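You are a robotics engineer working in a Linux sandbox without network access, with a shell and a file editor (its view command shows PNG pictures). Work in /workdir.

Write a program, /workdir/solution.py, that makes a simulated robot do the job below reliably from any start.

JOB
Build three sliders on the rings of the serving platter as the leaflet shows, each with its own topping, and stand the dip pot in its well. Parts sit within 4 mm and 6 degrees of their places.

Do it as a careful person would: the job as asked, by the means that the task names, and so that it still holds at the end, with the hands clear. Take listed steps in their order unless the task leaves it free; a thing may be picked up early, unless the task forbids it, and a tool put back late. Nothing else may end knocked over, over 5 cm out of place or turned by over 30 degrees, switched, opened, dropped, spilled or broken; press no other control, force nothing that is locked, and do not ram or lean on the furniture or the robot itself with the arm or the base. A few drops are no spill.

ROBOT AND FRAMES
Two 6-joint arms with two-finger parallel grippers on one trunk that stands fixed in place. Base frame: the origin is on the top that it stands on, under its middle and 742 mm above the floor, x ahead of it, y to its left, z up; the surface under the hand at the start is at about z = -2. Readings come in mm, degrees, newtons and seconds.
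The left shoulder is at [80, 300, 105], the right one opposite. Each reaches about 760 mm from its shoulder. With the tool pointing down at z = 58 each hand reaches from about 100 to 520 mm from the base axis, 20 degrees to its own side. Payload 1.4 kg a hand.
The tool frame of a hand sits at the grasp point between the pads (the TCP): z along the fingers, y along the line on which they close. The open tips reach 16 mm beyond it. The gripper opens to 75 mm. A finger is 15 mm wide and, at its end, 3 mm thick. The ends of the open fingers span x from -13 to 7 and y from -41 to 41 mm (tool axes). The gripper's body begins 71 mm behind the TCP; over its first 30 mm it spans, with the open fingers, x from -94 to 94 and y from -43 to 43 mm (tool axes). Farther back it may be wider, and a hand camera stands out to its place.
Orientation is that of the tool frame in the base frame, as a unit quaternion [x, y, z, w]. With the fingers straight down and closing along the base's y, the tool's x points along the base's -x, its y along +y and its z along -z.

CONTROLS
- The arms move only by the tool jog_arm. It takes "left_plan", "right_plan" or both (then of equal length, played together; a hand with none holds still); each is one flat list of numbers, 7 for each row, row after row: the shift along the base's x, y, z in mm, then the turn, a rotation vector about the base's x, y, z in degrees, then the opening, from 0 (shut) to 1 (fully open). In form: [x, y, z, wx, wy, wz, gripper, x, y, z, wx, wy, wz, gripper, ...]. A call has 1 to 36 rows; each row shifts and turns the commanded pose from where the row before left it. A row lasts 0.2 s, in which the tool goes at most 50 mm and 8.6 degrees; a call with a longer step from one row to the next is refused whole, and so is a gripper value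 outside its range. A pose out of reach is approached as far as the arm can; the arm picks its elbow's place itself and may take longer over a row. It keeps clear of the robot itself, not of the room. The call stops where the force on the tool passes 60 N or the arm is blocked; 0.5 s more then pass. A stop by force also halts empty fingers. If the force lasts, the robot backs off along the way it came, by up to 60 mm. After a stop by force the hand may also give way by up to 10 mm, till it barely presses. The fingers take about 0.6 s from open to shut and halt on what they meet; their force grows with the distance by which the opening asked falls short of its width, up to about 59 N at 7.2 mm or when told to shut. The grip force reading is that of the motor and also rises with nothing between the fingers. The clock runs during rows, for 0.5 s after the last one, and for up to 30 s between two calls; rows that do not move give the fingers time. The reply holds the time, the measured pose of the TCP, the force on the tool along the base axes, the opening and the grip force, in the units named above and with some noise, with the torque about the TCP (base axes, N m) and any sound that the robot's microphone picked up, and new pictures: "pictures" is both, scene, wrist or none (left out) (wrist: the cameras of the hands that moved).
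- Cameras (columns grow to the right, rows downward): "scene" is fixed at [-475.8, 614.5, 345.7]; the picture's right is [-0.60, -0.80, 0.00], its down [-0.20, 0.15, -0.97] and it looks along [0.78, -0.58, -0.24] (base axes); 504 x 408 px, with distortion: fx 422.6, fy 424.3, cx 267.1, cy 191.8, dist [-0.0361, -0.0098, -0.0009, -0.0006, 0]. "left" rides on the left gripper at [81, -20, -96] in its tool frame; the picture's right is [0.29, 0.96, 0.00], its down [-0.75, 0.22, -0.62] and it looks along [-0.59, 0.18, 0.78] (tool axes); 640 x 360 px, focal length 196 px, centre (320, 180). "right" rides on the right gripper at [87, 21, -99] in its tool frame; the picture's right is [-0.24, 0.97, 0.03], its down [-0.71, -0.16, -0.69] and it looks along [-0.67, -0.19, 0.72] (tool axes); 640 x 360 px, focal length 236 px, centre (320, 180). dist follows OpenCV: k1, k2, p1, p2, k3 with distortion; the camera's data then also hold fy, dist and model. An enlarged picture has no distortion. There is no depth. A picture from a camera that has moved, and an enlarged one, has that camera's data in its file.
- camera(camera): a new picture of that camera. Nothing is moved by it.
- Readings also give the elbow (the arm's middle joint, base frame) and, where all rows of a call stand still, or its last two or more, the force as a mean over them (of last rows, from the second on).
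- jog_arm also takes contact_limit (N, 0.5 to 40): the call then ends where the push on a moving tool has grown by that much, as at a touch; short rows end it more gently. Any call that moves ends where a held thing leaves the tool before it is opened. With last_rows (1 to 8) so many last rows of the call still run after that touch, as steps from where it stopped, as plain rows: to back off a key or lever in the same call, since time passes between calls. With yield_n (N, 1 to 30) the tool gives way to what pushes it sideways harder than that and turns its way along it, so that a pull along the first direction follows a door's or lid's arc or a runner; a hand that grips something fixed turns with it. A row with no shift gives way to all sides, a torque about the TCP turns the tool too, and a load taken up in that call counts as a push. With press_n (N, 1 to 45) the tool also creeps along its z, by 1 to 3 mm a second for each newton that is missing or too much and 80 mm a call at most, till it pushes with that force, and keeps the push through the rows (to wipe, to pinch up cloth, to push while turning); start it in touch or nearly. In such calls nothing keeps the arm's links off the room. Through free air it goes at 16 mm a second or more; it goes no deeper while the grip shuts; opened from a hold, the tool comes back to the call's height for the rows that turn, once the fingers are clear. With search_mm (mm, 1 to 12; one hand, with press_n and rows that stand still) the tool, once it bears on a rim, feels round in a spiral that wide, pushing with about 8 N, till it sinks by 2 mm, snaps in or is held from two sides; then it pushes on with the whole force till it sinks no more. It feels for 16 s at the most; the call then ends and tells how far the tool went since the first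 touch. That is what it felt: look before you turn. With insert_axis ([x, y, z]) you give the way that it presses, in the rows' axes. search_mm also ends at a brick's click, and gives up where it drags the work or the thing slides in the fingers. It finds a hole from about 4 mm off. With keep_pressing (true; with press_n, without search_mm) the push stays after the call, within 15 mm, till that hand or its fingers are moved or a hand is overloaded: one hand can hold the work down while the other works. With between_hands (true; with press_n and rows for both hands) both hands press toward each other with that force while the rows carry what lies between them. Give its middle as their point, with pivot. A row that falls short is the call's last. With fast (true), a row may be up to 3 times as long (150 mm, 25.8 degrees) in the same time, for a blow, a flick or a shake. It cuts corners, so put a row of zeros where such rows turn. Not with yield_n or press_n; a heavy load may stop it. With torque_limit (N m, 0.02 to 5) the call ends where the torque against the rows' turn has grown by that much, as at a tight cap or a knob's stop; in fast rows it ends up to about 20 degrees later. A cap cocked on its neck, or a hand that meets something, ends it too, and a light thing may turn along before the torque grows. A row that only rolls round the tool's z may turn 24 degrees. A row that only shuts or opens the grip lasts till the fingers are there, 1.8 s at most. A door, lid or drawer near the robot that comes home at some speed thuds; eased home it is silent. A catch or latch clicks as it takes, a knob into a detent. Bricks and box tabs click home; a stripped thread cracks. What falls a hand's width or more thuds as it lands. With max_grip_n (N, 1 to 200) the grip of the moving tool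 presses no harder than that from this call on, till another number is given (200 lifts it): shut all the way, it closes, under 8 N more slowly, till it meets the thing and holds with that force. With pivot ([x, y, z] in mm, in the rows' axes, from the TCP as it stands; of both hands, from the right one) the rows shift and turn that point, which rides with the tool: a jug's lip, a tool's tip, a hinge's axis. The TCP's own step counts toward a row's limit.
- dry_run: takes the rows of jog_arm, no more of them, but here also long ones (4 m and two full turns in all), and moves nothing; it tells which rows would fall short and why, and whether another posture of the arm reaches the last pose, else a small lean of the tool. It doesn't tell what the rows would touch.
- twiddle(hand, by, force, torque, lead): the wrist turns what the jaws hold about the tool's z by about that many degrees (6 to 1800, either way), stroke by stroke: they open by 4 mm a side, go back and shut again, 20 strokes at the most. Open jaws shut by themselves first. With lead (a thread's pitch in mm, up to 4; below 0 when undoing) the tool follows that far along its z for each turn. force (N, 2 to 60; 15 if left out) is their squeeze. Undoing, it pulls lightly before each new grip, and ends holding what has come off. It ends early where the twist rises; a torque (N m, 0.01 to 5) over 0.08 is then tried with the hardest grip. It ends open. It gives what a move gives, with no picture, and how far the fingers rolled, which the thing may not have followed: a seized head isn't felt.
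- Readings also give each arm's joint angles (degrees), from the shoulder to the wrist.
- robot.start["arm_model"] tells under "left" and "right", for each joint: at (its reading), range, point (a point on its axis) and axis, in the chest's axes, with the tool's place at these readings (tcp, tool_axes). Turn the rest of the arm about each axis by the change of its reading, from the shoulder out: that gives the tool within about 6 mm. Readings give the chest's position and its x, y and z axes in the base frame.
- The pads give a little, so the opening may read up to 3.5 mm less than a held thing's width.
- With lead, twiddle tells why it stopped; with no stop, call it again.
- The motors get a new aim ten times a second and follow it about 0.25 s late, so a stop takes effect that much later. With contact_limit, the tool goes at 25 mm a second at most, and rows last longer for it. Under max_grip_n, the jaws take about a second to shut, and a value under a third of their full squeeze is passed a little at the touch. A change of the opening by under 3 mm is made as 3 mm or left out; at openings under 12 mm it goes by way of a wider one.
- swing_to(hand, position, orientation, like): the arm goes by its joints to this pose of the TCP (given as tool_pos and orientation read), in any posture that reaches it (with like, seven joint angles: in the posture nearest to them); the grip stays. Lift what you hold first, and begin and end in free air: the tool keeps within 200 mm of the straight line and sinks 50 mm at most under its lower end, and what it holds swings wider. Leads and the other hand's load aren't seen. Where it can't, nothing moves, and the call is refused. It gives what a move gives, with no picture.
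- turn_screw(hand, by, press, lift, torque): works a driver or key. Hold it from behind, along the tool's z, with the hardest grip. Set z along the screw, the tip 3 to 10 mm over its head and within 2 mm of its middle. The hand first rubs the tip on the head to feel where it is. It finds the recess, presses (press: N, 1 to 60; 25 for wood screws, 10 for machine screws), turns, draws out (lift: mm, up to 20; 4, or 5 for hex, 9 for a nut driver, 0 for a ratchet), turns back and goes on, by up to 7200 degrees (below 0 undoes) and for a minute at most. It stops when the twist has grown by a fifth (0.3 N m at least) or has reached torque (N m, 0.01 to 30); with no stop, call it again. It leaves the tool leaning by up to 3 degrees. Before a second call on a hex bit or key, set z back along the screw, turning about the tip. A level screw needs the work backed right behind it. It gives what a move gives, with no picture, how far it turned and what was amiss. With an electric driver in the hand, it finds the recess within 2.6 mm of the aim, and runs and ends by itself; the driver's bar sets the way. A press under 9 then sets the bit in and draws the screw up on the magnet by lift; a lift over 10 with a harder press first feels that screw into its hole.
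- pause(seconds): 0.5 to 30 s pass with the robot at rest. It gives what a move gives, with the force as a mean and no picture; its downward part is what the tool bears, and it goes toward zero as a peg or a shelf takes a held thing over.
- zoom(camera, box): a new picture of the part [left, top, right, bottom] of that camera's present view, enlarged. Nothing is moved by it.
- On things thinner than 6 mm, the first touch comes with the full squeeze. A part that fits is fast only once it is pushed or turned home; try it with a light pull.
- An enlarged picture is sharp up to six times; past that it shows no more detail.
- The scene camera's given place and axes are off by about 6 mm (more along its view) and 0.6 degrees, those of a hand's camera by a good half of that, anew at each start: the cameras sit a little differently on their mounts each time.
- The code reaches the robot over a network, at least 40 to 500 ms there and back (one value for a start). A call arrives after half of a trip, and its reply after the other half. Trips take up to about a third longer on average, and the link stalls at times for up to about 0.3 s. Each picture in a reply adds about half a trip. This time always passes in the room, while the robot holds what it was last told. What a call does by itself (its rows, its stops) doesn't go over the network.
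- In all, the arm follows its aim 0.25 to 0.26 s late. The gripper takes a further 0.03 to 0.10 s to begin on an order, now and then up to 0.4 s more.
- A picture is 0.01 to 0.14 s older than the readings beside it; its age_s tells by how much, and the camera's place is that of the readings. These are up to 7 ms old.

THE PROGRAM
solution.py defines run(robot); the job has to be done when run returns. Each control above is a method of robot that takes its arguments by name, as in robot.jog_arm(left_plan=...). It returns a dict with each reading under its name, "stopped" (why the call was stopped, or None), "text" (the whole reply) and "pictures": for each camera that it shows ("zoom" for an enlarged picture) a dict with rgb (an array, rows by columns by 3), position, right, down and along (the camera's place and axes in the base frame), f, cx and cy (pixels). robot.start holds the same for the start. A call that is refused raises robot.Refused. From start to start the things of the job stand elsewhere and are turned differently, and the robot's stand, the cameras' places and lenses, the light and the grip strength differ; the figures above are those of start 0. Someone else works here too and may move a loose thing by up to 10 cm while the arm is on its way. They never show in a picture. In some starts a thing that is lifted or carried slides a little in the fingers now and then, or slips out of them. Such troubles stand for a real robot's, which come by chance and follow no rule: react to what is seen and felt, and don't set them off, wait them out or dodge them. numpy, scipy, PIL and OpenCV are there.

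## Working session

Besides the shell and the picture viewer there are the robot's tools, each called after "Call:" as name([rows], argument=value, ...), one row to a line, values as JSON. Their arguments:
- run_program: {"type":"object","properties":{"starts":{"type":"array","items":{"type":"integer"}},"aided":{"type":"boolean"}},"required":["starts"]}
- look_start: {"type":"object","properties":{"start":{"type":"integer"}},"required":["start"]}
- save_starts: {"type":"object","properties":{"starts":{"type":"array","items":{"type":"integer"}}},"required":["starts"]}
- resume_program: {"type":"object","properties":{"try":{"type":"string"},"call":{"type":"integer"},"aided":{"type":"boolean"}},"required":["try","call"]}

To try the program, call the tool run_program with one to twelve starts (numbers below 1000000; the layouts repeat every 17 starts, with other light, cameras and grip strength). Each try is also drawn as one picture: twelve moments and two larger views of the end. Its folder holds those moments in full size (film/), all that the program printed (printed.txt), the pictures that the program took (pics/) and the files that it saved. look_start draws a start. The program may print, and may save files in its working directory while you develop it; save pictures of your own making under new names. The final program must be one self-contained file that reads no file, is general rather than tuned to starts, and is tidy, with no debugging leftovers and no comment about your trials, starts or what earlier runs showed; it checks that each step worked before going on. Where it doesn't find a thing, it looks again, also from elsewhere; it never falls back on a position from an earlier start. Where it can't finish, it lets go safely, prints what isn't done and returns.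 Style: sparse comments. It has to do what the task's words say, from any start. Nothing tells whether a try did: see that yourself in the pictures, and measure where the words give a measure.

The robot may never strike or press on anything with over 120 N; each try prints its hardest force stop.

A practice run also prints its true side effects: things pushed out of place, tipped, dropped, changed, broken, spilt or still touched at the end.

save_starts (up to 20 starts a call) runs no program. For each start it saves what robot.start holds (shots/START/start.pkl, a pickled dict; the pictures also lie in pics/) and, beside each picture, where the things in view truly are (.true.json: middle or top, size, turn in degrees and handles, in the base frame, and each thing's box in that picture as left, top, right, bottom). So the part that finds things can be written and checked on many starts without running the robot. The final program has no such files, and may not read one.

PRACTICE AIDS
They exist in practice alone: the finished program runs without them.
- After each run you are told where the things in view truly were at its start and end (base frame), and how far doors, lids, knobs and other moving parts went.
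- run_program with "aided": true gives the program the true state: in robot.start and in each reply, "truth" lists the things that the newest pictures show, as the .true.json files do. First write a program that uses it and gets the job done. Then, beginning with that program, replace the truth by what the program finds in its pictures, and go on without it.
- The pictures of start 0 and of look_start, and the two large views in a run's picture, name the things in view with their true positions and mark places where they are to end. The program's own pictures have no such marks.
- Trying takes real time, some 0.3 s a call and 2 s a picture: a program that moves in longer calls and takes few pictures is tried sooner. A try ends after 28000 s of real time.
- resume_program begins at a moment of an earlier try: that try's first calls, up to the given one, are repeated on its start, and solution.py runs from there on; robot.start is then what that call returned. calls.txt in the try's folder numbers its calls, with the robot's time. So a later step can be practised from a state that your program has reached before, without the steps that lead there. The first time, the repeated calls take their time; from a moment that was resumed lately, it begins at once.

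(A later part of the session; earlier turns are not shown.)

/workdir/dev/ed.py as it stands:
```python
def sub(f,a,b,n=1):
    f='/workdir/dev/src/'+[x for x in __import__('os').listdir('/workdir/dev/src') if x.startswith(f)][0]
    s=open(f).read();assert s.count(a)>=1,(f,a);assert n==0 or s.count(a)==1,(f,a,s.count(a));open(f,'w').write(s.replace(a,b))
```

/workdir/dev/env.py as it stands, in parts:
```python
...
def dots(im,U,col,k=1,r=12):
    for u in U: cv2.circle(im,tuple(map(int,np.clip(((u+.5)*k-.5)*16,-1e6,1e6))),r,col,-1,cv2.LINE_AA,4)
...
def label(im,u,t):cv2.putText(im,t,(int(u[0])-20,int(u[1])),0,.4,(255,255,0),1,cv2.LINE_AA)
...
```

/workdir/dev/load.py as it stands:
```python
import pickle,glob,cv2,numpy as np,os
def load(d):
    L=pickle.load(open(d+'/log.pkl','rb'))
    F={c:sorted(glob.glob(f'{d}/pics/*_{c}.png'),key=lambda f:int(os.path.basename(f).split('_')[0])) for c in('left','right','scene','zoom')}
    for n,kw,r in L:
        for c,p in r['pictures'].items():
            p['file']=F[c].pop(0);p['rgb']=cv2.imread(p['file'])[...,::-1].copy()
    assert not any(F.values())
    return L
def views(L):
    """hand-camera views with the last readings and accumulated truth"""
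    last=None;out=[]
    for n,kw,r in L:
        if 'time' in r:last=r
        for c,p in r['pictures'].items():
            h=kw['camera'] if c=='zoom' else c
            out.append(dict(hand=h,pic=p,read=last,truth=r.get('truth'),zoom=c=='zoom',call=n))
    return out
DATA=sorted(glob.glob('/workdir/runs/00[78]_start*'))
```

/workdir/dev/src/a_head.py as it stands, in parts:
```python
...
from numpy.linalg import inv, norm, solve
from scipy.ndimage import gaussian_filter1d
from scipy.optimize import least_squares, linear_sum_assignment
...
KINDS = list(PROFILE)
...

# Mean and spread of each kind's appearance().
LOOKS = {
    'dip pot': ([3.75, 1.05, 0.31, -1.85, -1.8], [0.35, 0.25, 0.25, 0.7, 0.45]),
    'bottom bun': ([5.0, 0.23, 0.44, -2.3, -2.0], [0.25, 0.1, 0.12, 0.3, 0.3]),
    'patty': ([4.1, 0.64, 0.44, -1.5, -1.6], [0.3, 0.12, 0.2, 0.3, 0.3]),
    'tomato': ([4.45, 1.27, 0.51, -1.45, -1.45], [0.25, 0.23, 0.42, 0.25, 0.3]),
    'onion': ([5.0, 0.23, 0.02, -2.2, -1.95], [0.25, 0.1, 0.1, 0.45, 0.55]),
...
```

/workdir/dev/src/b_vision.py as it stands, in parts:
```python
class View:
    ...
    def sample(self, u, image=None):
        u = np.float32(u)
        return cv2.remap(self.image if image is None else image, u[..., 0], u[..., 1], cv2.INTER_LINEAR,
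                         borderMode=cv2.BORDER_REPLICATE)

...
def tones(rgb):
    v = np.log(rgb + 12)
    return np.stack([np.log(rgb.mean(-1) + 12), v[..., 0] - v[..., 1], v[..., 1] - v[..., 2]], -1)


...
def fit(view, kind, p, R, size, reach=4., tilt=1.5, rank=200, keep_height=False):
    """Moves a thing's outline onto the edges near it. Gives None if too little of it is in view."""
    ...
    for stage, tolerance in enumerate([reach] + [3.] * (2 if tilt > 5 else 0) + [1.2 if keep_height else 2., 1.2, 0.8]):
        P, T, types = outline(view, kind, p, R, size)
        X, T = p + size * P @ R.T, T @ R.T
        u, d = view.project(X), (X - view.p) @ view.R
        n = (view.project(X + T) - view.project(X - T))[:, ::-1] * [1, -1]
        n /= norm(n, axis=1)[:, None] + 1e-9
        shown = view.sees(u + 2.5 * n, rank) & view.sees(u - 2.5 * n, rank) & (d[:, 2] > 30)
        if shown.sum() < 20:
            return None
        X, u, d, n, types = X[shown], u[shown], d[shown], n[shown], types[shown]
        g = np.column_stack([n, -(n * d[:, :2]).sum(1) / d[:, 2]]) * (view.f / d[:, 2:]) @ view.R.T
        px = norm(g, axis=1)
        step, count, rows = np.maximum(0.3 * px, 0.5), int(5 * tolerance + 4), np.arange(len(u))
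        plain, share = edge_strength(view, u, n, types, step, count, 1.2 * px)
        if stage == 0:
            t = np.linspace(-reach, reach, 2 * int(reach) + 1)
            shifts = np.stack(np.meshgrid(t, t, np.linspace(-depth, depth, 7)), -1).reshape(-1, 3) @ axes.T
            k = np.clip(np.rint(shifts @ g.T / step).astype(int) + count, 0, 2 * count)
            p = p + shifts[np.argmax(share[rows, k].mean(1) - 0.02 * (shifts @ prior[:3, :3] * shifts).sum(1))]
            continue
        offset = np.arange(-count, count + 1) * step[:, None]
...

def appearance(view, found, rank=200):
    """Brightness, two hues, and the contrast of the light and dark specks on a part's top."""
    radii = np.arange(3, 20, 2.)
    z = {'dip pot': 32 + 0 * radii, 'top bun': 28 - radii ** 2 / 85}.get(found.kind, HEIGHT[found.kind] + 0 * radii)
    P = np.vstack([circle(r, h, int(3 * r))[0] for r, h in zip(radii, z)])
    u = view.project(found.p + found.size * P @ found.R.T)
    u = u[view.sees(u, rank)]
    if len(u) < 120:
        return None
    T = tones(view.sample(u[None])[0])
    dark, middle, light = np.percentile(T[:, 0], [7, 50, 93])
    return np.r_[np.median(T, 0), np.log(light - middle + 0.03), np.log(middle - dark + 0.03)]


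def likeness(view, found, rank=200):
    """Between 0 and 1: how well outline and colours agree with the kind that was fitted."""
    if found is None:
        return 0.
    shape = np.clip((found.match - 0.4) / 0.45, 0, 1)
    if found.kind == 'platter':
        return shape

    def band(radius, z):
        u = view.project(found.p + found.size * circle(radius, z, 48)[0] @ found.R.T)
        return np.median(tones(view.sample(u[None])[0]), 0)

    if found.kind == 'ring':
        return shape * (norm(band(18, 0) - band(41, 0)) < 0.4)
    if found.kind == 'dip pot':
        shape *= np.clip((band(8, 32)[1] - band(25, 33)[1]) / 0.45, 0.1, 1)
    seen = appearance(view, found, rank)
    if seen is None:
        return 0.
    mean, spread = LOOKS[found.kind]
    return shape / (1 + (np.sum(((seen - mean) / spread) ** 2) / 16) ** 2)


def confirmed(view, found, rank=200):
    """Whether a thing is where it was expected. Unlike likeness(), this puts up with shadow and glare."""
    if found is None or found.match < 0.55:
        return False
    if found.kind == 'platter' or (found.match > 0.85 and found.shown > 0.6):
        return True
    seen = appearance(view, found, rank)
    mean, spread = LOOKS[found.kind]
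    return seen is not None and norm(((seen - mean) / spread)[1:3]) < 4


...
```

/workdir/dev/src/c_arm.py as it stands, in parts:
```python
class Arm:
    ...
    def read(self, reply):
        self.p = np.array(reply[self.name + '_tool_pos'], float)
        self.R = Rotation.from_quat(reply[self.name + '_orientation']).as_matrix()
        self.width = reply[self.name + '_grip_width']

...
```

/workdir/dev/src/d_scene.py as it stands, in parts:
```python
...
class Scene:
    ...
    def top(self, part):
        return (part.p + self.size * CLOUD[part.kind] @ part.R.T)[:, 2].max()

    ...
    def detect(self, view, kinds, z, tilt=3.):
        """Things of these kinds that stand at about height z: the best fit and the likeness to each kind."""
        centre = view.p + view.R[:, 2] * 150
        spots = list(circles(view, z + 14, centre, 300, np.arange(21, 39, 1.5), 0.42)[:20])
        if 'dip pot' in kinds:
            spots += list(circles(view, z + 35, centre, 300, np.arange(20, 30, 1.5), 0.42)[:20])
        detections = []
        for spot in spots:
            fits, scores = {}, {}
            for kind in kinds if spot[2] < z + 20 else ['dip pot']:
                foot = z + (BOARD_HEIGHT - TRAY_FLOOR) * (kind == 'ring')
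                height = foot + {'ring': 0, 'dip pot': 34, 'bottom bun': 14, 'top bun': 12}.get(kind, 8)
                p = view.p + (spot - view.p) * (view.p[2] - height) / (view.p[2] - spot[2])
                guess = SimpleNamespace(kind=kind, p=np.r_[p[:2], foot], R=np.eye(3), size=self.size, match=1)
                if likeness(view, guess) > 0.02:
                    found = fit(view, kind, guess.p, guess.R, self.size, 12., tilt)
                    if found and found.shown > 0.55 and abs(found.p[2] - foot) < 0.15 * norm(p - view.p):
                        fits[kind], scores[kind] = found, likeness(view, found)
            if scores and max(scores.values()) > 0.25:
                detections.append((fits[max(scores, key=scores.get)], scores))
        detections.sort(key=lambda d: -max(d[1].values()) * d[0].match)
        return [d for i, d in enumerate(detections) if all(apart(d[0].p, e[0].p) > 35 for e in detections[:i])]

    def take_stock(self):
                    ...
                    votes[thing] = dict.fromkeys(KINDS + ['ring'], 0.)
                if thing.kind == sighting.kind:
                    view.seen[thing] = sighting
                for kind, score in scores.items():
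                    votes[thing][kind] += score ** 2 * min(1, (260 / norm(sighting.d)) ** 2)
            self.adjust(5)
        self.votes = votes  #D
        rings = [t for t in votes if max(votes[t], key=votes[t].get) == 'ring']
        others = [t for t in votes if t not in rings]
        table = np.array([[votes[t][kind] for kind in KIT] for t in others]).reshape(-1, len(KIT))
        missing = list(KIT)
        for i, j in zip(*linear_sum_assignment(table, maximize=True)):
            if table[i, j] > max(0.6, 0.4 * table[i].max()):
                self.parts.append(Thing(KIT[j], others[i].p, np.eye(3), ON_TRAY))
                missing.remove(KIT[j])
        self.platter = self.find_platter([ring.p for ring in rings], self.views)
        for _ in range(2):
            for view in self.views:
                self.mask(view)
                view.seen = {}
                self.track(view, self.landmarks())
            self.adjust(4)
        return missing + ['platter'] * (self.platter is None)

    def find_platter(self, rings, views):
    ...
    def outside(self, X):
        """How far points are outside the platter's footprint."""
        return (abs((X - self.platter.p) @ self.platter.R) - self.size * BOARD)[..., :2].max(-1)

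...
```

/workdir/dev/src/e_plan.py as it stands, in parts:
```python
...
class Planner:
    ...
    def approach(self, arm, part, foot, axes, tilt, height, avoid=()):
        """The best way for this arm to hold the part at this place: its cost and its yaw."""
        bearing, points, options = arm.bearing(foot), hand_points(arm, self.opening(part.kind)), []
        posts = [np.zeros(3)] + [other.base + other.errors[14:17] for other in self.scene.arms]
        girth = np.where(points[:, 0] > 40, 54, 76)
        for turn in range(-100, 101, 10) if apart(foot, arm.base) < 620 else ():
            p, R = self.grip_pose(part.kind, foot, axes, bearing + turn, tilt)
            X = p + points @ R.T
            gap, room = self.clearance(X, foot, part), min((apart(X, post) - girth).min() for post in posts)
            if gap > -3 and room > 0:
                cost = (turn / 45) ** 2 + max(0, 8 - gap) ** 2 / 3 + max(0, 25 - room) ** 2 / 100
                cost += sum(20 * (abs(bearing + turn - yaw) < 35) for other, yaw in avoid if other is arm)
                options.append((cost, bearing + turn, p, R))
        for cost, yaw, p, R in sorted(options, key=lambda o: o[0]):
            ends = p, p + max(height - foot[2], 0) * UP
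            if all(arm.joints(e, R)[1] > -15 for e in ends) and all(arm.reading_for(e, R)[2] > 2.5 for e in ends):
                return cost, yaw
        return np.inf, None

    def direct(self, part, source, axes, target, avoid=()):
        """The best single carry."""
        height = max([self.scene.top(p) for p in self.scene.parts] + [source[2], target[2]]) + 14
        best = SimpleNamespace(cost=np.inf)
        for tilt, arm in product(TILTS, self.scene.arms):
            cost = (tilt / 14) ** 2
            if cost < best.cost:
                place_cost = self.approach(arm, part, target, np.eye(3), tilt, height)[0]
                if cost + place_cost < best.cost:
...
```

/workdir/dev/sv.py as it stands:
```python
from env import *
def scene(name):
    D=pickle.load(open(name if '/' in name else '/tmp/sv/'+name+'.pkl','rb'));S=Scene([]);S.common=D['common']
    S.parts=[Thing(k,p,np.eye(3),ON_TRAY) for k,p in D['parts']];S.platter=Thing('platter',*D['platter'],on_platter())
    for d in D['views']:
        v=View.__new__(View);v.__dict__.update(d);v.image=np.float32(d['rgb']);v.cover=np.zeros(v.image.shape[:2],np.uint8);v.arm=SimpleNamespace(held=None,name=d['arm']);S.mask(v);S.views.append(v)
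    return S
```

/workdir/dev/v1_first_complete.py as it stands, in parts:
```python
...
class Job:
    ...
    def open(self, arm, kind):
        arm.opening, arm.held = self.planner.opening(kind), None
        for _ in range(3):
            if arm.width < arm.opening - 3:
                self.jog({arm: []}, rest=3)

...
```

```bash
cd /workdir && export OMP_NUM_THREADS=1 OPENBLAS_NUM_THREADS=1; cat > dev/t29.py <<'E'
from env import *
from scipy.ndimage import median_filter
D=sum([pickle.load(open('/tmp/app%d.pkl'%i,'rb')) for i in(0,1)],[]);D=[d for d in D if d['px']>.55]
def new(d):
    c=d['rgb'];base=median_filter(c,(7,1));r=(c-base)/(base[:,:1]+12)
    dark,light=np.percentile(r,[6,94],0);m=np.median(c,0)
    b,*hue=tones(m)
    return np.r_[b,hue/(0.4+norm(hue)),np.log(np.r_[light,-dark[0]]+.02),np.log(light[1:].mean()+.02)-np.log(-dark[0]+.02),d['px'],d['elev']]
y=np.array([d['kind'] for d in D]);F=np.array([new(d) for d in D])
print('b h1 h2 lightR lightG lightB darkR skew')
for k in KINDS+['ring']:
    print(k)
    for q in(1,10,50,90,99):print('   ',' '.join('%6.2f'%x for x in np.percentile(F[y==k],q,0)[:8]))
cols=dict(zip(KINDS+['ring'],[(255,255,255),(120,220,255),(30,60,140),(0,0,255),(255,0,255),(0,255,255),(0,200,0),(255,128,0)]))
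ims=[]
for a,b in[(1,2),(5,6),(0,7),(8,7)]:
    im=np.zeros((440,640,3),np.uint8);lo,hi=F[:,[a,b]].min(0),F[:,[a,b]].max(0)
    for i in np.random.permutation(len(F)):dots(im,[(F[i,[a,b]]-lo)/(hi-lo)*[620,420]+10],cols[y[i]],r=24)
    label(im,(30,12),f'{a},{b} {lo} {hi}');ims.append(im)
cv2.imwrite('dev/m1.png',np.vstack([np.hstack(ims[:2]),np.hstack(ims[2:])]))
E
python3 dev/t29.py
```

```text
b h1 h2 lightR lightG lightB darkR skew
dip pot
      3.09   0.53  -0.03  -3.46  -3.44  -3.46  -3.42  -0.34
      3.28   0.59   0.02  -3.32  -3.35  -3.36  -3.26  -0.19
      3.69   0.66   0.23  -3.05  -3.08  -3.08  -3.00  -0.07
      3.92   0.73   0.42  -2.65  -2.66  -2.68  -2.61   0.05
      4.15   0.78   0.48  -2.24  -2.25  -2.31  -2.25   0.16
bottom bun
      4.27   0.08   0.36  -3.20  -2.96  -2.91  -2.93  -0.23
      4.57   0.16   0.39  -3.07  -2.81  -2.67  -2.81  -0.09
      4.92   0.24   0.49  -2.90  -2.66  -2.51  -2.65   0.06
      5.15   0.34   0.59  -2.73  -2.53  -2.37  -2.49   0.22
      5.28   0.39   0.65  -2.50  -2.36  -2.22  -2.35   0.42
patty
      3.43   0.35   0.16  -2.50  -2.70  -3.10  -2.45  -0.78
      3.71   0.39   0.30  -2.20  -2.40  -2.80  -2.17  -0.59
      4.09   0.46   0.49  -1.91  -2.17  -2.52  -1.92  -0.37
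      4.38   0.57   0.57  -1.74  -1.95  -2.24  -1.76  -0.21
      4.57   0.66   0.64  -1.62  -1.82  -2.05  -1.65  -0.06
tomato
      3.87   0.43  -0.14  -2.41  -2.92  -3.24  -2.64  -0.71
      4.06   0.54   0.04  -2.01  -2.47  -2.93  -2.29  -0.51
      4.34   0.63   0.42  -1.61  -2.03  -2.44  -1.96  -0.24
      4.74   0.77   0.55  -1.29  -1.74  -2.15  -1.72  -0.06
      5.14   0.81   0.65  -1.11  -1.50  -1.92  -1.56   0.05
onion
      4.42  -0.01  -0.18  -3.42  -3.30  -3.36  -3.35  -0.83
      4.66   0.17  -0.09  -3.21  -3.10  -3.18  -3.12  -0.32
      5.00   0.31   0.10  -2.69  -2.64  -2.67  -2.58  -0.05
      5.30   0.43   0.25  -2.20  -2.17  -2.18  -2.08   0.14
      5.41   0.47   0.33  -1.95  -1.94  -1.94  -1.62   0.50
pineapple
      4.32   0.01   0.54  -3.32  -3.09  -2.97  -1.58  -1.84
      4.47   0.07   0.68  -3.09  -2.95  -2.83  -1.33  -1.74
      4.80   0.12   0.76  -2.79  -2.75  -2.49  -1.01  -1.56
      5.11   0.19   0.81  -2.40  -2.41  -2.26  -0.84  -1.30
      5.27   0.30   0.83  -2.11  -1.99  -1.98  -0.78  -0.96
top bun
      3.74   0.30   0.24  -1.73  -1.56  -1.56  -2.74   0.50
      4.00   0.35   0.31  -1.31  -1.09  -1.13  -2.53   0.89
      4.34   0.48   0.45  -0.87  -0.60  -0.67  -2.20   1.60
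      4.68   0.58   0.61  -0.63  -0.35  -0.41  -1.93   2.01
      4.91   0.64   0.71  -0.42  -0.17  -0.23  -1.74   2.29
ring
      3.37   0.34   0.15  -3.37  -3.46  -3.54  -3.43  -0.42
      3.59   0.37   0.22  -3.19  -3.34  -3.43  -3.25  -0.27
      3.92   0.45   0.36  -2.96  -3.10  -3.16  -2.99  -0.11
      4.25   0.53   0.52  -2.71  -2.78  -2.82  -2.74   0.02
      4.67   0.55   0.62  -2.59  -2.59  -2.63  -2.56   0.18
```

View /workdir/dev/m1.png

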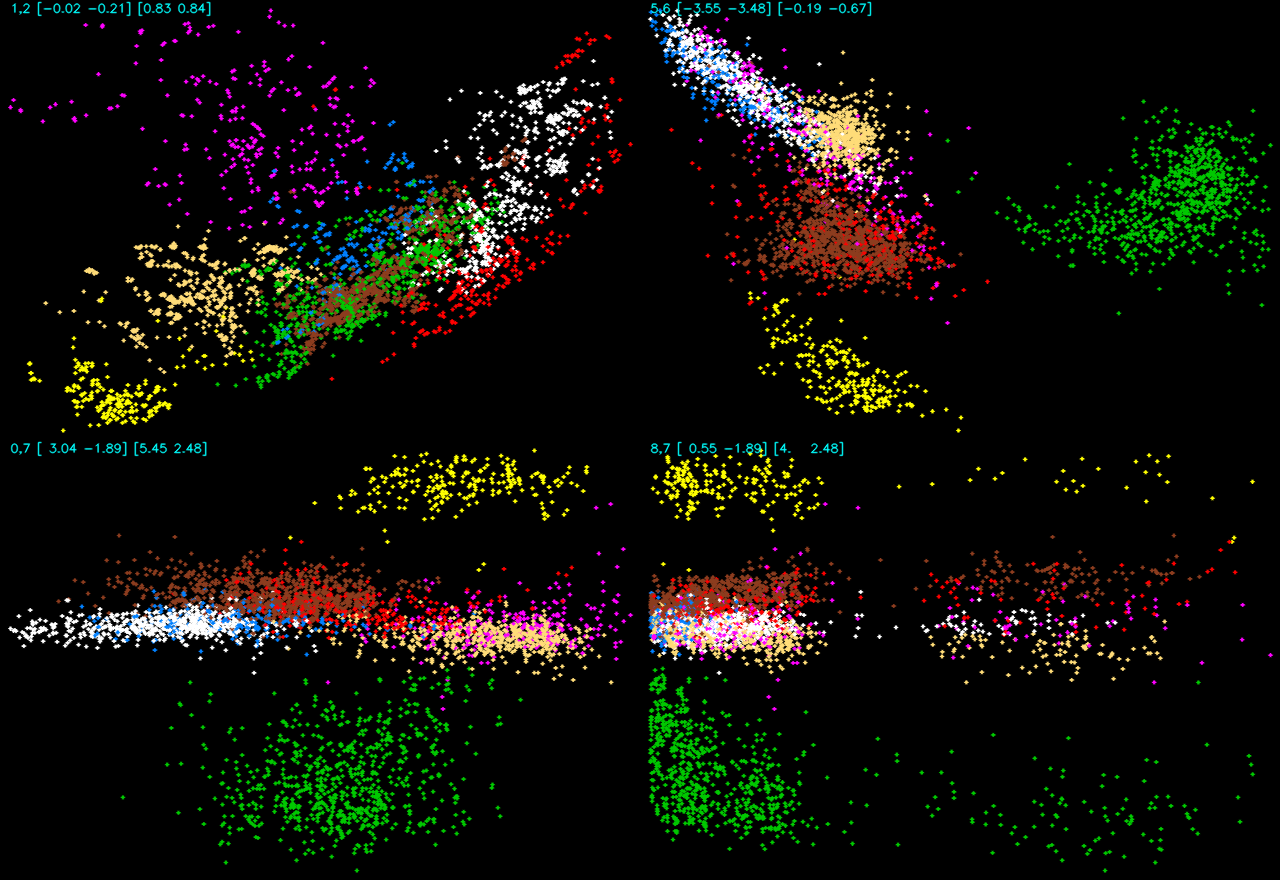

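```bash
cd /workdir && export OMP_NUM_THREADS=1 OPENBLAS_NUM_THREADS=1; cat > dev/t28.py <<'E'
from env import *
from scipy.ndimage import median_filter
D=sum([pickle.load(open('/tmp/app%d.pkl'%i,'rb')) for i in(0,1)],[]);D=[d for d in D if d['px']>.55]
def new(d):
    c=d['rgb'];base=median_filter(c,(7,1))
    dark,light=np.log(abs(np.percentile((c-base)/(base[:,:1]+12),[6,94],0))+.02)
    b,*hue=tones(np.median(c,0));hue=hue/(0.4+norm(hue))
    return np.r_[b,norm(hue),hue[1]-hue[0],dark[0],light[1:].mean()-dark[0],light[0]-light[1]]
y=np.array([d['kind'] for d in D]);sv=np.array([d['tag'][2]=='survey' for d in D])
for n in(5,6):
    F=np.array([new(d)[:n] for d in D]);M={}
    for k in KINDS:
        lo,hi=np.percentile(np.vstack([F[y==k],F[(y==k)&sv],F[(y==k)&sv]]),[1.5,98.5],0);M[k]=((lo+hi)/2).round(2),((hi-lo)/3.8).round(2)
        print(f"    '{k}': ({M[k][0].tolist()}, {M[k][1].tolist()}),")
    C=np.array([(((F-M[k][0])/M[k][1])**2).sum(1) for k in KINDS]).T;Lk=1/(1+(C/16)**3)
    for k in KINDS+['ring']:
        s=(y==k)&sv;i=KINDS.index(k) if k in KINDS else 2
        print('%-10s'%k,s.sum(),'own 0,5,50',np.percentile(Lk[s,i],[0,5,50]),'mean',Lk[s].mean(0),'wins',np.bincount(Lk[s].argmax(1),minlength=7),np.bincount(Lk[(y==k)&~sv].argmax(1),minlength=7))
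E
python3 dev/t28.py
```

```text
    'dip pot': ([3.61, 0.71, -0.44, -2.87, -0.09], [0.26, 0.04, 0.17, 0.29, 0.13]),
    'bottom bun': ([4.82, 0.55, 0.26, -2.64, 0.06], [0.24, 0.07, 0.11, 0.15, 0.15]),
    'patty': ([4.03, 0.67, -0.13, -2.05, -0.42], [0.28, 0.04, 0.2, 0.19, 0.18]),
    'tomato': ([4.48, 0.67, -0.39, -2.08, -0.36], [0.31, 0.08, 0.27, 0.25, 0.2]),
    'onion': ([4.95, 0.28, -0.23, -2.54, -0.11], [0.23, 0.11, 0.15, 0.43, 0.21]),
    'pineapple': ([4.82, 0.72, 0.54, -1.17, -1.52], [0.24, 0.06, 0.09, 0.2, 0.17]),
    'top bun': ([4.36, 0.65, 0.02, -2.22, 1.35], [0.29, 0.07, 0.18, 0.23, 0.45]),
dip pot    92 own 0,5,50 [0.64 0.84 0.99] mean [0.96 0.01 0.1  0.22 0.03 0.   0.08] wins [92  0  0  0  0  0  0] [517   0   0   7   0   0   0]
bottom bun 218 own 0,5,50 [0.68 0.86 0.99] mean [0.02 0.96 0.06 0.34 0.53 0.   0.27] wins [  0 215   0   3   0   0   0] [  0 349   0   9   5   0   1]
patty      311 own 0,5,50 [0.55 0.87 0.98] mean [0.21 0.07 0.97 0.95 0.16 0.   0.44] wins [  0   0 207 104   0   0   0] [  3   1 470  91   2   0   0]
tomato     87 own 0,5,50 [0.45 0.81 0.97] mean [0.19 0.05 0.57 0.94 0.16 0.   0.33] wins [ 0  0  0 85  2  0  0] [  0   0   1 235   3   0   0]
onion      82 own 0,5,50 [0.48 0.86 0.98] mean [0.01 0.14 0.01 0.25 0.95 0.   0.1 ] wins [ 0  0  0  0 82  0  0] [  0   0   0   5 184   0   2]
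pineapple  88 own 0,5,50 [0.36 0.76 0.97] mean [0.   0.   0.01 0.01 0.   0.94 0.01] wins [ 0  0  0  0  0 88  0] [  0   0   0   2   0 148   0]
top bun    305 own 0,5,50 [0.74 0.87 0.99] mean [0.   0.02 0.01 0.03 0.03 0.   0.97] wins [  0   0   0   0   0   0 305] [  0   0   0   0   0   0 464]
ring       230 own 0,5,50 [0.   0.01 0.1 ] mean [0.47 0.11 0.14 0.3  0.17 0.   0.18] wins [146   1   0  41  41   0   1] [0 0 0 0 0 0 0]
    'dip pot': ([3.61, 0.71, -0.44, -2.87, -0.09, 0.03], [0.26, 0.04, 0.17, 0.29, 0.13, 0.09]),
    'bottom bun': ([4.82, 0.55, 0.26, -2.64, 0.06, -0.25], [0.24, 0.07, 0.11, 0.15, 0.15, 0.1]),
    'patty': ([4.03, 0.67, -0.13, -2.05, -0.42, 0.25], [0.28, 0.04, 0.2, 0.19, 0.18, 0.11]),
    'tomato': ([4.48, 0.67, -0.39, -2.08, -0.36, 0.46], [0.31, 0.08, 0.27, 0.25, 0.2, 0.22]),
    'onion': ([4.95, 0.28, -0.23, -2.54, -0.11, -0.05], [0.23, 0.11, 0.15, 0.43, 0.21, 0.09]),
    'pineapple': ([4.82, 0.72, 0.54, -1.17, -1.52, -0.09], [0.24, 0.06, 0.09, 0.2, 0.17, 0.13]),
    'top bun': ([4.36, 0.65, 0.02, -2.22, 1.35, -0.28], [0.29, 0.07, 0.18, 0.23, 0.45, 0.12]),
dip pot    92 own 0,5,50 [0.64 0.81 0.98] mean [0.95 0.01 0.07 0.15 0.03 0.   0.05] wins [92  0  0  0  0  0  0] [515   0   0   8   0   0   1]
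bottom bun 218 own 0,5,50 [0.55 0.76 0.97] mean [0.01 0.94 0.02 0.15 0.39 0.   0.25] wins [  0 216   0   0   2   0   0] [  0 357   0   3   2   0   2]
patty      311 own 0,5,50 [0.55 0.82 0.97] mean [0.16 0.02 0.95 0.91 0.09 0.   0.13] wins [  0   0 234  77   0   0   0] [  3   0 472  92   0   0   0]
tomato     87 own 0,5,50 [0.45 0.79 0.96] mean [0.04 0.01 0.41 0.93 0.03 0.   0.03] wins [ 0  0  0 87  0  0  0] [  0   0   0 239   0   0   0]
onion      82 own 0,5,50 [0.46 0.79 0.98] mean [0.01 0.09 0.01 0.16 0.94 0.   0.07] wins [ 0  0  0  0 82  0  0] [  0   0   0   0 190   0   1]
pineapple  88 own 0,5,50 [0.29 0.6  0.95] mean [0.   0.   0.   0.01 0.   0.9  0.01] wins [ 0  0  0  0  0 88  0] [  0   0   0   2   0 148   0]
top bun    305 own 0,5,50 [0.68 0.83 0.98] mean [0.   0.02 0.01 0.02 0.03 0.   0.95] wins [  0   0   0   0   0   0 305] [  0   0   0   0   0   0 464]
ring       230 own 0,5,50 [0.   0.01 0.08] mean [0.4  0.05 0.11 0.23 0.12 0.   0.08] wins [155   0   0  40  34   0   1] [0 0 0 0 0 0 0]
```

```bash
cd /workdir && export OMP_NUM_THREADS=1 OPENBLAS_NUM_THREADS=1; cat > dev/t28.py <<'E'
from env import *
from scipy.ndimage import median_filter
D=sum([pickle.load(open('/tmp/app%d.pkl'%i,'rb')) for i in(0,1)],[]);D=[d for d in D if d['px']>.55]
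def new(d):
    c=d['rgb'];base=median_filter(c,(7,1));m=np.median(c,0)
    dark,light=np.log(abs(np.percentile((c-base)/(base[:,:1]+12),[6,94],0))+.02)
    b,*hue=tones(m);hue=hue/(0.4+norm(hue))
    return np.r_[b,norm(hue),hue[1]-hue[0],dark[0],light[1:].mean()-dark[0],light[0]-light[1],np.log(m[0]+12),np.log(abs(m[0]-m[1])+20),(m[0]-2*m[1]+m[2])/(m[0]-m[2]+30),(m[0]-2*m[1]+m[2])/100,(m[0]-m[1])/100,(m[1]-m[2])/100]
y=np.array([d['kind'] for d in D]);sv=np.array([d['tag'][2]=='survey' for d in D]);FF=np.array([new(d) for d in D])
for k in('patty','tomato','bottom bun','onion'):
    print(k)
    for q in(1,10,50,90,99):print('   ',' '.join('%6.2f'%x for x in np.percentile(FF[y==k],q,0)))
for cols in([6,1,9,3,4,5],[6,10,11,3,4,5]):
    F=FF[:,cols];M={}
    for k in KINDS:
        lo,hi=np.percentile(np.vstack([F[y==k],F[(y==k)&sv],F[(y==k)&sv]]),[1.5,98.5],0);M[k]=((lo+hi)/2).round(2),((hi-lo)/3.8).round(2)
        print(f"    '{k}': ({M[k][0].tolist()}, {M[k][1].tolist()}),")
    C=np.array([(((F-M[k][0])/M[k][1])**2).sum(1) for k in KINDS]).T;Lk=1/(1+(C/18)**3)
    for k in KINDS+['ring']:
        s=(y==k)&sv;i=KINDS.index(k) if k in KINDS else 2
        print('%-10s'%k,s.sum(),'own 0,5,50',np.percentile(Lk[s,i],[0,5,50]),'mean',Lk[s].mean(0),'wins',np.bincount(Lk[s].argmax(1),minlength=7),np.bincount(Lk[(y==k)&~sv].argmax(1),minlength=7))
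E
python3 dev/t28.py
```

```text
patty
      3.43   0.58  -0.51  -2.45  -0.84   0.04   3.88   3.70   0.03   0.03   0.20   0.07
      3.71   0.62  -0.26  -2.17  -0.62   0.11   4.19   3.89   0.09   0.08   0.29   0.12
      4.09   0.68   0.03  -1.92  -0.39   0.21   4.56   4.13   0.18   0.16   0.42   0.24
      4.38   0.72   0.18  -1.76  -0.21   0.37   4.81   4.32   0.34   0.33   0.55   0.33
      4.57   0.75   0.26  -1.65  -0.07   0.51   4.98   4.46   0.50   0.47   0.67   0.43
tomato
      3.87   0.51  -0.91  -2.64  -0.81  -0.09   4.58   4.32   0.32   0.46   0.55  -0.12
      4.06   0.70  -0.73  -2.29  -0.55   0.18   4.77   4.59   0.37   0.54   0.79   0.03
      4.34   0.78  -0.22  -1.96  -0.27   0.44   5.07   4.85   0.49   0.80   1.07   0.24
      4.74   0.82  -0.01  -1.72  -0.08   0.67   5.33   5.08   0.76   1.29   1.40   0.39
      5.14   0.83   0.14  -1.56   0.04   0.92   5.50   5.22   0.97   1.56   1.66   0.54
bottom bun
      4.27   0.42   0.04  -2.93  -0.23  -0.47   4.63   3.45  -0.45  -0.54   0.11   0.28
      4.57   0.46   0.07  -2.81  -0.09  -0.35   4.89   3.75  -0.29  -0.35   0.22   0.37
      4.92   0.56   0.25  -2.65   0.05  -0.22   5.18   3.98  -0.13  -0.14   0.34   0.48
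      5.15   0.63   0.37  -2.49   0.22  -0.12   5.38   4.24   0.05   0.06   0.50   0.66
      5.28   0.70   0.49  -2.35   0.41  -0.03   5.51   4.36   0.10   0.11   0.58   0.75
onion
      4.42   0.04  -0.53  -3.35  -0.84  -0.25   4.69   3.08  -0.11  -0.04  -0.01  -0.22
      4.66   0.22  -0.40  -3.12  -0.32  -0.15   4.88   3.53   0.06   0.05   0.14  -0.09
      5.00   0.35  -0.21  -2.58  -0.05  -0.04   5.14   3.89   0.30   0.21   0.29   0.08
      5.30   0.47  -0.01  -2.08   0.14   0.02   5.38   4.18   0.77   0.45   0.45   0.19
      5.41   0.51   0.06  -1.62   0.50   0.15   5.48   4.30   1.29   0.64   0.53   0.25
    'dip pot': ([4.14, 0.71, 0.43, -2.87, -0.09, 0.03], [0.29, 0.04, 0.16, 0.29, 0.13, 0.09]),
    'bottom bun': ([5.11, 0.55, -0.2, -2.64, 0.06, -0.25], [0.21, 0.07, 0.16, 0.15, 0.15, 0.1]),
    'patty': ([4.46, 0.67, 0.25, -2.05, -0.42, 0.25], [0.25, 0.04, 0.11, 0.19, 0.18, 0.11]),
    'tomato': ([5.05, 0.67, 1.0, -2.08, -0.36, 0.46], [0.22, 0.08, 0.28, 0.25, 0.2, 0.22]),
    'onion': ([5.09, 0.28, 0.29, -2.54, -0.11, -0.05], [0.2, 0.11, 0.17, 0.43, 0.21, 0.09]),
    'pineapple': ([5.19, 0.72, -0.8, -1.17, -1.52, -0.09], [0.19, 0.06, 0.35, 0.2, 0.17, 0.13]),
    'top bun': ([4.77, 0.65, 0.27, -2.22, 1.35, -0.28], [0.24, 0.07, 0.16, 0.23, 0.45, 0.12]),
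dip pot    92 own 0,5,50 [0.67 0.82 0.99] mean [0.96 0.04 0.11 0.1  0.12 0.   0.11] wins [92  0  0  0  0  0  0] [516   0   4   1   0   0   3]
bottom bun 218 own 0,5,50 [0.58 0.84 0.98] mean [0.04 0.96 0.02 0.1  0.51 0.   0.22] wins [  0 212   0   0   6   0   0] [  1 357   0   0   5   0   1]
patty      311 own 0,5,50 [0.64 0.87 0.98] mean [0.35 0.04 0.96 0.62 0.22 0.01 0.17] wins [  4   0 300   7   0   0   0] [  4   0 551  11   1   0   0]
tomato     87 own 0,5,50 [0.52 0.88 0.97] mean [0.06 0.   0.11 0.95 0.04 0.   0.03] wins [ 0  0  0 87  0  0  0] [  0   0   1 238   0   0   0]
onion      82 own 0,5,50 [0.56 0.79 0.99] mean [0.02 0.26 0.01 0.15 0.96 0.   0.12] wins [ 0  0  0  0 82  0  0] [  0   0   0   0 189   0   2]
pineapple  88 own 0,5,50 [0.45 0.74 0.98] mean [0.   0.   0.   0.01 0.   0.94 0.  ] wins [ 0  0  0  0  0 88  0] [  0   0   0   0   0 150   0]
top bun    305 own 0,5,50 [0.65 0.86 0.99] mean [0.01 0.02 0.01 0.02 0.05 0.   0.96] wins [  0   1   0   0   0   0 304] [  0   0   0   0   0   0 464]
ring       230 own 0,5,50 [0.01 0.02 0.1 ] mean [0.55 0.08 0.13 0.08 0.2  0.   0.09] wins [189   0   0   0  41   0   0] [0 0 0 0 0 0 0]
    'dip pot': ([4.14, 0.47, 0.09, -2.87, -0.09, 0.03], [0.29, 0.15, 0.05, 0.29, 0.13, 0.09]),
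    'bottom bun': ([5.11, 0.35, 0.52, -2.64, 0.06, -0.25], [0.21, 0.12, 0.12, 0.15, 0.15, 0.1]),
    'patty': ([4.46, 0.44, 0.25, -2.05, -0.42, 0.25], [0.25, 0.11, 0.09, 0.19, 0.18, 0.11]),
    'tomato': ([5.05, 1.11, 0.21, -2.08, -0.36, 0.46], [0.22, 0.29, 0.17, 0.25, 0.2, 0.22]),
    'onion': ([5.09, 0.29, 0.02, -2.54, -0.11, -0.05], [0.2, 0.13, 0.11, 0.43, 0.21, 0.09]),
    'pineapple': ([5.19, 0.36, 1.06, -1.17, -1.52, -0.09], [0.19, 0.18, 0.22, 0.2, 0.17, 0.13]),
    'top bun': ([4.77, 0.58, 0.37, -2.22, 1.35, -0.28], [0.24, 0.13, 0.12, 0.23, 0.45, 0.12]),
dip pot    92 own 0,5,50 [0.62 0.78 0.99] mean [0.95 0.05 0.1  0.1  0.36 0.   0.08] wins [92  0  0  0  0  0  0] [518   0   1   1   4   0   0]
bottom bun 218 own 0,5,50 [0.57 0.85 0.99] mean [0.01 0.96 0.04 0.2  0.27 0.   0.33] wins [  0 217   0   1   0   0   0] [  0 359   0   1   4   0   0]
patty      311 own 0,5,50 [0.72 0.87 0.98] mean [0.22 0.05 0.97 0.73 0.37 0.01 0.15] wins [  1   0 287  23   0   0   0] [  5   0 534  27   1   0   0]
tomato     87 own 0,5,50 [0.81 0.91 0.99] mean [0.02 0.01 0.1  0.98 0.02 0.   0.02] wins [ 0  0  0 87  0  0  0] [  0   0   1 238   0   0   0]
onion      82 own 0,5,50 [0.68 0.85 0.99] mean [0.4  0.28 0.13 0.34 0.96 0.   0.16] wins [ 0  0  0  0 82  0  0] [  0   2   0   1 186   2   0]
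pineapple  88 own 0,5,50 [0.54 0.7  0.98] mean [0.   0.   0.   0.01 0.   0.94 0.  ] wins [ 0  0  0  0  0 88  0] [  0   0   0   0   0 150   0]
top bun    305 own 0,5,50 [0.48 0.85 0.98] mean [0.   0.02 0.01 0.02 0.05 0.   0.96] wins [  0   0   0   0   0   0 305] [  0   0   0   0   0   0 464]
ring       230 own 0,5,50 [0.02 0.03 0.11] mean [0.85 0.06 0.14 0.1  0.33 0.   0.06] wins [213   0   2   0  15   0   0] [0 0 0 0 0 0 0]
```

```bash
cd /workdir/dev && export OMP_NUM_THREADS=1 OPENBLAS_NUM_THREADS=1; python3 - <<'E'
from ed import sub
s=open('src/a_head.py').read();a=s.index("    'dip pot': ([3.75");b=s.index('}',a)
sub('a',s[a:b],'''    'dip pot': ([4.15, 0.71, 0.43, -2.87, -0.09, 0.03], [0.3, 0.05, 0.16, 0.3, 0.13, 0.1]),
    'bottom bun': ([5.1, 0.55, -0.2, -2.64, 0.06, -0.25], [0.22, 0.07, 0.16, 0.16, 0.15, 0.1]),
    'patty': ([4.45, 0.67, 0.23, -2.0, -0.42, 0.25], [0.26, 0.045, 0.12, 0.2, 0.18, 0.12]),
    'tomato': ([5.05, 0.72, 0.98, -2.05, -0.34, 0.46], [0.22, 0.08, 0.27, 0.25, 0.2, 0.22]),
    'onion': ([5.1, 0.28, 0.29, -2.54, -0.11, -0.05], [0.21, 0.11, 0.17, 0.43, 0.22, 0.1]),
    'pineapple': ([5.2, 0.72, -0.8, -1.15, -1.5, -0.09], [0.22, 0.07, 0.35, 0.24, 0.22, 0.14]),
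    'top bun': ([4.77, 0.65, 0.27, -2.22, 1.45, -0.28], [0.25, 0.07, 0.17, 0.24, 0.38, 0.13]),
''')
sub('a','import gaussian_filter1d','import gaussian_filter1d, median_filter')
sub('a',"# Mean and spread of each kind's appearance().","# Mean and spread of each kind's features in oddity().")
sub('b','''def appearance(view, found, rank=200):
    """Brightness, two hues, and the contrast of the light and dark specks on a part's top."""
''','''def oddity(view, found, rank=200):
    """How far the colour of a part's top and of its light and dark specks is from that of its kind, in spreads."""
''')
sub('b','''        return None
    T = tones(view.sample(u[None])[0])
    dark, middle, light = np.percentile(T[:, 0], [7, 50, 93])
    return np.r_[np.median(T, 0), np.log(light - middle + 0.03), np.log(middle - dark + 0.03)]
''','''        return np.inf
    rgb = view.sample(u[None])[0]
    ground, colour = median_filter(rgb, (7, 1)), np.median(rgb, 0)
    dark, light = np.log(abs(np.percentile((rgb - ground) / (ground[:, :1] + 12), [6, 94], 0)) + 0.02)
    vivid = norm(tones(colour)[1:])
    features = np.array([np.log(colour[0] + 12), vivid / (0.4 + vivid), colour @ [0.01, -0.02, 0.01],
                         dark[0], light[1:].mean() - dark[0], light[0] - light[1]])
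    mean, spread = LOOKS[found.kind]
    return norm((features - mean) / spread)
''')
sub('b','''    seen = appearance(view, found, rank)
    if seen is None:
        return 0.
    mean, spread = LOOKS[found.kind]
    return shape / (1 + (np.sum(((seen - mean) / spread) ** 2) / 16) ** 2)
''','''    return shape / (1 + (oddity(view, found, rank) / 4.2) ** 6)
''')
sub('b','''    if found.kind == 'platter' or (found.match > 0.85 and found.shown > 0.6):
        return True
    seen = appearance(view, found, rank)
    mean, spread = LOOKS[found.kind]
    return seen is not None and norm(((seen - mean) / spread)[1:3]) < 4
''','''    return found.kind == 'platter' or (found.match > 0.85 and found.shown > 0.6) or oddity(view, found, rank) < 5.5
''')
sub('d','''                if likeness(view, guess) > 0.02:''','''                if likeness(view, guess) > 0.01:''')
sub('d','''        others = [t for t in votes if t not in rings]
''','''        self.platter = self.find_platter([ring.p for ring in rings], self.views)
        others = [t for t in votes if t not in rings and (self.platter is None or self.outside(t.p) > 0)]
''')
sub('d','''        self.platter = self.find_platter([ring.p for ring in rings], self.views)
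        for _ in range(2):''','''        for _ in range(2):''')
E
cd ..; python3 dev/t24.py runs/02[34]* runs/025_start0 runs/019* runs/022_start[45] & python3 dev/t24.py runs/025_start[13]* runs/020* > /tmp/b.txt; wait; cat /tmp/b.txt
```

```text
023_start5 []  size 0.994 weak ['0.7 bot/0.2 oni', '1.1 bot/0.2 oni', '1.6 pat/0.4 tom'] false ['0.3 rin/3.1 pat', '0.1 oni/0.1 bot'] 18s
024_start2 []  size 0.999 weak ['0.8 dip/0.1 pat', '1.4 pat/0.3 tom', '1.6 top/0.0 oni'] false ['0.3 rin/1.7 top', '0.3 oni/0.3 pat'] 19s
024_start4 []  size 0.992 weak ['1.3 pat/0.2 tom', '1.4 tom/0.0 pat', '1.8 bot/0.1 oni'] false ['0.5 pat/0.5 dip', '0.5 rin/2.5 top'] 19s
024_start6 []  size 0.998 weak ['1.2 bot/0.0 top', '1.4 tom/0.0 pat', '1.5 oni/0.0 tom'] false ['0.5 rin/2.7 top', '0.3 oni/0.3 tom'] 18s
024_start7 []  size 1.001 weak ['1.0 bot/0.0 oni', '1.7 pin/0.0 rin', '1.8 top/0.0 oni'] false ['0.3 oni/0.3 tom', '0.3 rin/2.5 pat'] 17s
024_start8 []  size 0.996 weak ['0.8 bot/0.0 top', '1.1 pin/0.0 oni', '1.2 dip/0.3 top'] false ['0.3 rin/1.7 top', '0.2 oni/0.2 top'] 15s
024_start9 []  size 0.994 weak ['1.6 tom/0.1 pat', '2.1 oni/0.0 tom', '2.1 top/0.0 oni'] false ['0.6 rin/1.6 top', '0.3 rin/1.8 top'] 17s
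025_start0 []  size 0.998 weak ['1.4 tom/0.0 pat', '1.5 bot/0.7 oni', '2.0 bot/0.2 oni'] false ['0.8 rin/2.3 top', '0.2 rin/1.1 top'] 14s
019_start0 []  size 0.998 weak ['1.4 tom/0.0 pat', '1.5 bot/0.8 oni', '2.0 bot/0.4 oni'] false ['0.6 rin/2.3 top', '0.6 rin/1.2 top'] 15s
019_start1 []  size 1.002 weak ['1.3 bot/0.1 top', '1.6 bot/0.1 top', '1.7 tom/0.0 pat'] false ['0.7 rin/2.5 top', '0.5 rin/1.9 top'] 17s
019_start2 []  size 1.001 weak ['0.9 dip/0.0 tom', '1.4 pat/0.3 tom', '1.6 top/0.0 oni'] false ['0.4 rin/2.4 top', '0.3 oni/0.3 pat'] 17s
019_start3 []  size 0.992 weak ['1.1 pat/1.2 tom', '1.3 dip/0.1 oni', '1.3 top/0.0 oni'] false ['0.9 rin/3.5 top', '0.5 rin/2.2 top'] 19s
022_start4 []  size 0.992 weak ['0.6 pat/0.1 tom', '1.4 tom/0.0 top', '1.6 bot/0.1 top'] false ['0.7 rin/2.7 top', '0.4 rin/1.4 pat'] 17s
022_start5 []  size 0.995 weak ['0.7 bot/0.3 oni', '1.1 bot/0.2 oni', '1.6 oni/0.0 bot'] false ['0.1 rin/1.3 pat', '0.1 rin/2.0 top'] 16s
025_start1 []  size 1.000 weak ['1.1 bot/0.1 top', '1.6 bot/0.1 top', '1.7 tom/0.0 pat'] false ['0.8 rin/2.5 top', '0.4 rin/1.9 top'] 17s
025_start10 []  size 0.997 weak ['1.7 oni/0.0 top', '1.7 bot/0.1 top', '1.7 bot/0.1 top'] false ['0.5 rin/3.4 top', '0.5 rin/2.6 top'] 20s
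025_start11 []  size 1.000 weak ['0.6 bot/0.1 oni', '1.1 bot/0.0 oni', '1.3 tom/0.0 rin'] false ['0.5 rin/2.2 top', '0.3 rin/1.3 top'] 14s
025_start12 []  size 0.999 weak ['0.9 bot/0.0 top', '1.0 bot/0.0 oni', '1.8 bot/0.1 top'] false ['0.6 rin/2.3 top', '0.1 oni/0.1 tom'] 16s
025_start13 ['patty']  size 1.006 weak ['0.2 pin/0.0 tom', '0.5 pat/0.3 tom', '0.6 bot/0.1 oni'] false ['0.6 rin/2.6 top', '0.5 rin/3.1 top'] 16s
025_start14 []  size 0.997 weak ['1.4 top/0.0 rin', '1.5 dip/0.4 pat', '1.7 bot/0.0 top'] false ['1.0 rin/2.3 top', '0.4 rin/3.0 top'] 16s
025_start15 []  size 0.995 weak ['0.9 bot/0.0 top', '1.3 bot/0.1 oni', '1.4 pat/1.6 tom'] false ['0.6 rin/3.1 top', '0.3 rin/2.6 top'] 14s
025_start16 []  size 0.997 weak ['0.7 bot/0.0 top', '0.9 bot/0.0 top', '1.2 pin/0.0 rin'] false ['0.5 rin/1.5 top', '0.2 rin/2.2 top'] 15s
025_start3 []  size 0.993 weak ['1.1 pat/0.9 tom', '1.2 dip/0.1 oni', '1.3 top/0.0 oni'] false ['0.8 rin/3.5 top', '0.7 rin/2.2 top'] 19s
020_start2 []  size 1.001 weak ['0.8 dip/0.0 pat', '1.4 pat/0.3 tom', '1.6 top/0.0 oni'] false ['0.3 rin/1.7 top', '0.3 rin/2.0 pat'] 18s
020_start3 []  size 0.990 weak ['1.0 pat/1.2 tom', '1.2 dip/0.1 oni', '1.4 top/0.0 oni'] false ['1.0 rin/3.5 top', '0.6 rin/2.2 top'] 18s
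020_start4 []  size 0.992 weak ['0.6 pat/0.1 tom', '1.4 oni/0.0 tom', '1.4 tom/0.0 pat'] false ['0.5 rin/2.5 top', '0.4 rin/1.5 pat'] 17s
020_start5 []  size 0.993 weak ['0.7 bot/0.2 oni', '1.1 bot/0.2 oni', '1.5 oni/0.0 bot'] false ['0.3 rin/2.5 pat', '0.1 oni/0.1 pat'] 16s
```

```bash
cd /workdir && export OMP_NUM_THREADS=1 OPENBLAS_NUM_THREADS=1; cat > dev/t30.py <<'E'
from sv import *
for n in sys.argv[2:]:
    S=scene(n)
    for t in S.parts:
        if t.kind.startswith(sys.argv[1]):
            o=[]
            for v in sorted(S.views,key=lambda v:norm(v.p-t.p)):
                F=[fit(v,k,t.p,t.R,S.size,12.,3.,v.rank[t]) for k in(t.kind,'tomato')]
                if all(F) and F[0].shown>.55 and norm(v.p-t.p)<500:o.append('d%.0f '%norm(v.p-t.p)+'/'.join('%.1f(%.2f)'%(oddity(v,f),f.match) for f in F))
            print(n,t.p.round(),*o)
E
python3 dev/t30.py pat 025_start15 020_start3 025_start13 022_start4; python3 dev/t30.py bot 025_start11 023_start5
```

```text
025_start15 [333. 484.   1.] d268 1.7(1.00)/3.0(0.96) d352 2.0(1.00)/3.3(0.99)
025_start15 [342. 403.   1.] d246 1.7(1.00)/3.0(0.99) d261 2.0(0.94)/3.1(0.87)
025_start15 [352. 321.   1.] d230 2.5(1.00)/3.0(1.00) d251 2.6(1.00)/4.0(1.00) d292 2.2(0.97)/3.0(0.87) d309 1.6(1.00)/4.1(0.97) d363 1.8(1.00)/3.1(0.95)
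020_start3 [384. 190.   4.] d247 2.4(1.00)/3.5(0.92) d272 1.7(1.00)/3.3(0.97) d355 2.4(1.00)/3.2(0.96) d375 2.8(1.00)/3.2(0.95) d472 3.5(0.93)/3.0(0.91)
020_start3 [385. 108.   4.] d285 1.8(1.00)/5.3(0.92) d286 2.3(1.00)/3.0(0.94) d389 2.2(1.00)/3.4(0.94) d407 2.5(1.00)/3.9(0.97)
020_start3 [385.  27.   4.] d318 1.9(1.00)/3.6(0.99) d349 3.7(0.96)/2.6(0.97)
025_start13 [461. 521.  -3.] d345 2.5(1.00)/3.2(0.99) d444 3.3(0.93)/4.0(0.81)
025_start13 [449. 440.  -3.] d293 2.6(1.00)/3.6(0.99) d300 2.0(1.00)/4.1(0.96) d383 2.5(0.92)/3.6(0.93) d458 3.3(0.94)/3.5(0.91)
025_start13 [437. 359.  -3.] d256 2.2(1.00)/3.2(0.94) d290 1.4(1.00)/5.2(0.96) d332 2.2(0.90)/3.6(0.92) d373 3.9(1.00)/3.8(0.94) d417 2.9(0.96)/3.5(0.91)
022_start4 [405. 474.   5.] d292 inf(1.00)/inf(1.00) d311 2.4(0.99)/4.5(0.94) d404 1.4(0.91)/4.2(0.92)
022_start4 [405. 395.   5.] d267 2.1(1.00)/4.4(0.93) d275 2.0(1.00)/5.5(0.97) d352 1.9(0.93)/4.2(0.86) d422 2.2(1.00)/4.3(0.98)
022_start4 [405. 316.   5.] d242 1.7(1.00)/4.4(0.96) d279 2.0(0.97)/5.3(0.94) d312 2.2(0.97)/4.4(0.96) d353 2.4(1.00)/4.3(0.97) d397 2.3(1.00)/4.3(0.97)
025_start11 [253. 508.   5.] d270 2.9(0.99)/7.8(0.61) d333 2.5(0.98)/7.1(0.99)
025_start11 [260. 422.   5.] d290 1.9(0.96)/6.8(0.97)
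025_start11 [235. 360.   5.] d260 1.8(0.92)/7.2(0.93) d301 2.5(1.00)/8.1(0.64)
023_start5 [176. 523.   7.] d287 2.8(1.00)/7.1(0.62) d328 2.9(0.95)/7.3(0.95)
023_start5 [162. 449.   7.] d280 2.2(0.89)/7.3(0.90)
023_start5 [180. 342.   7.] d245 1.8(0.90)/7.1(0.99) d273 2.2(0.95)/7.8(0.54)
```

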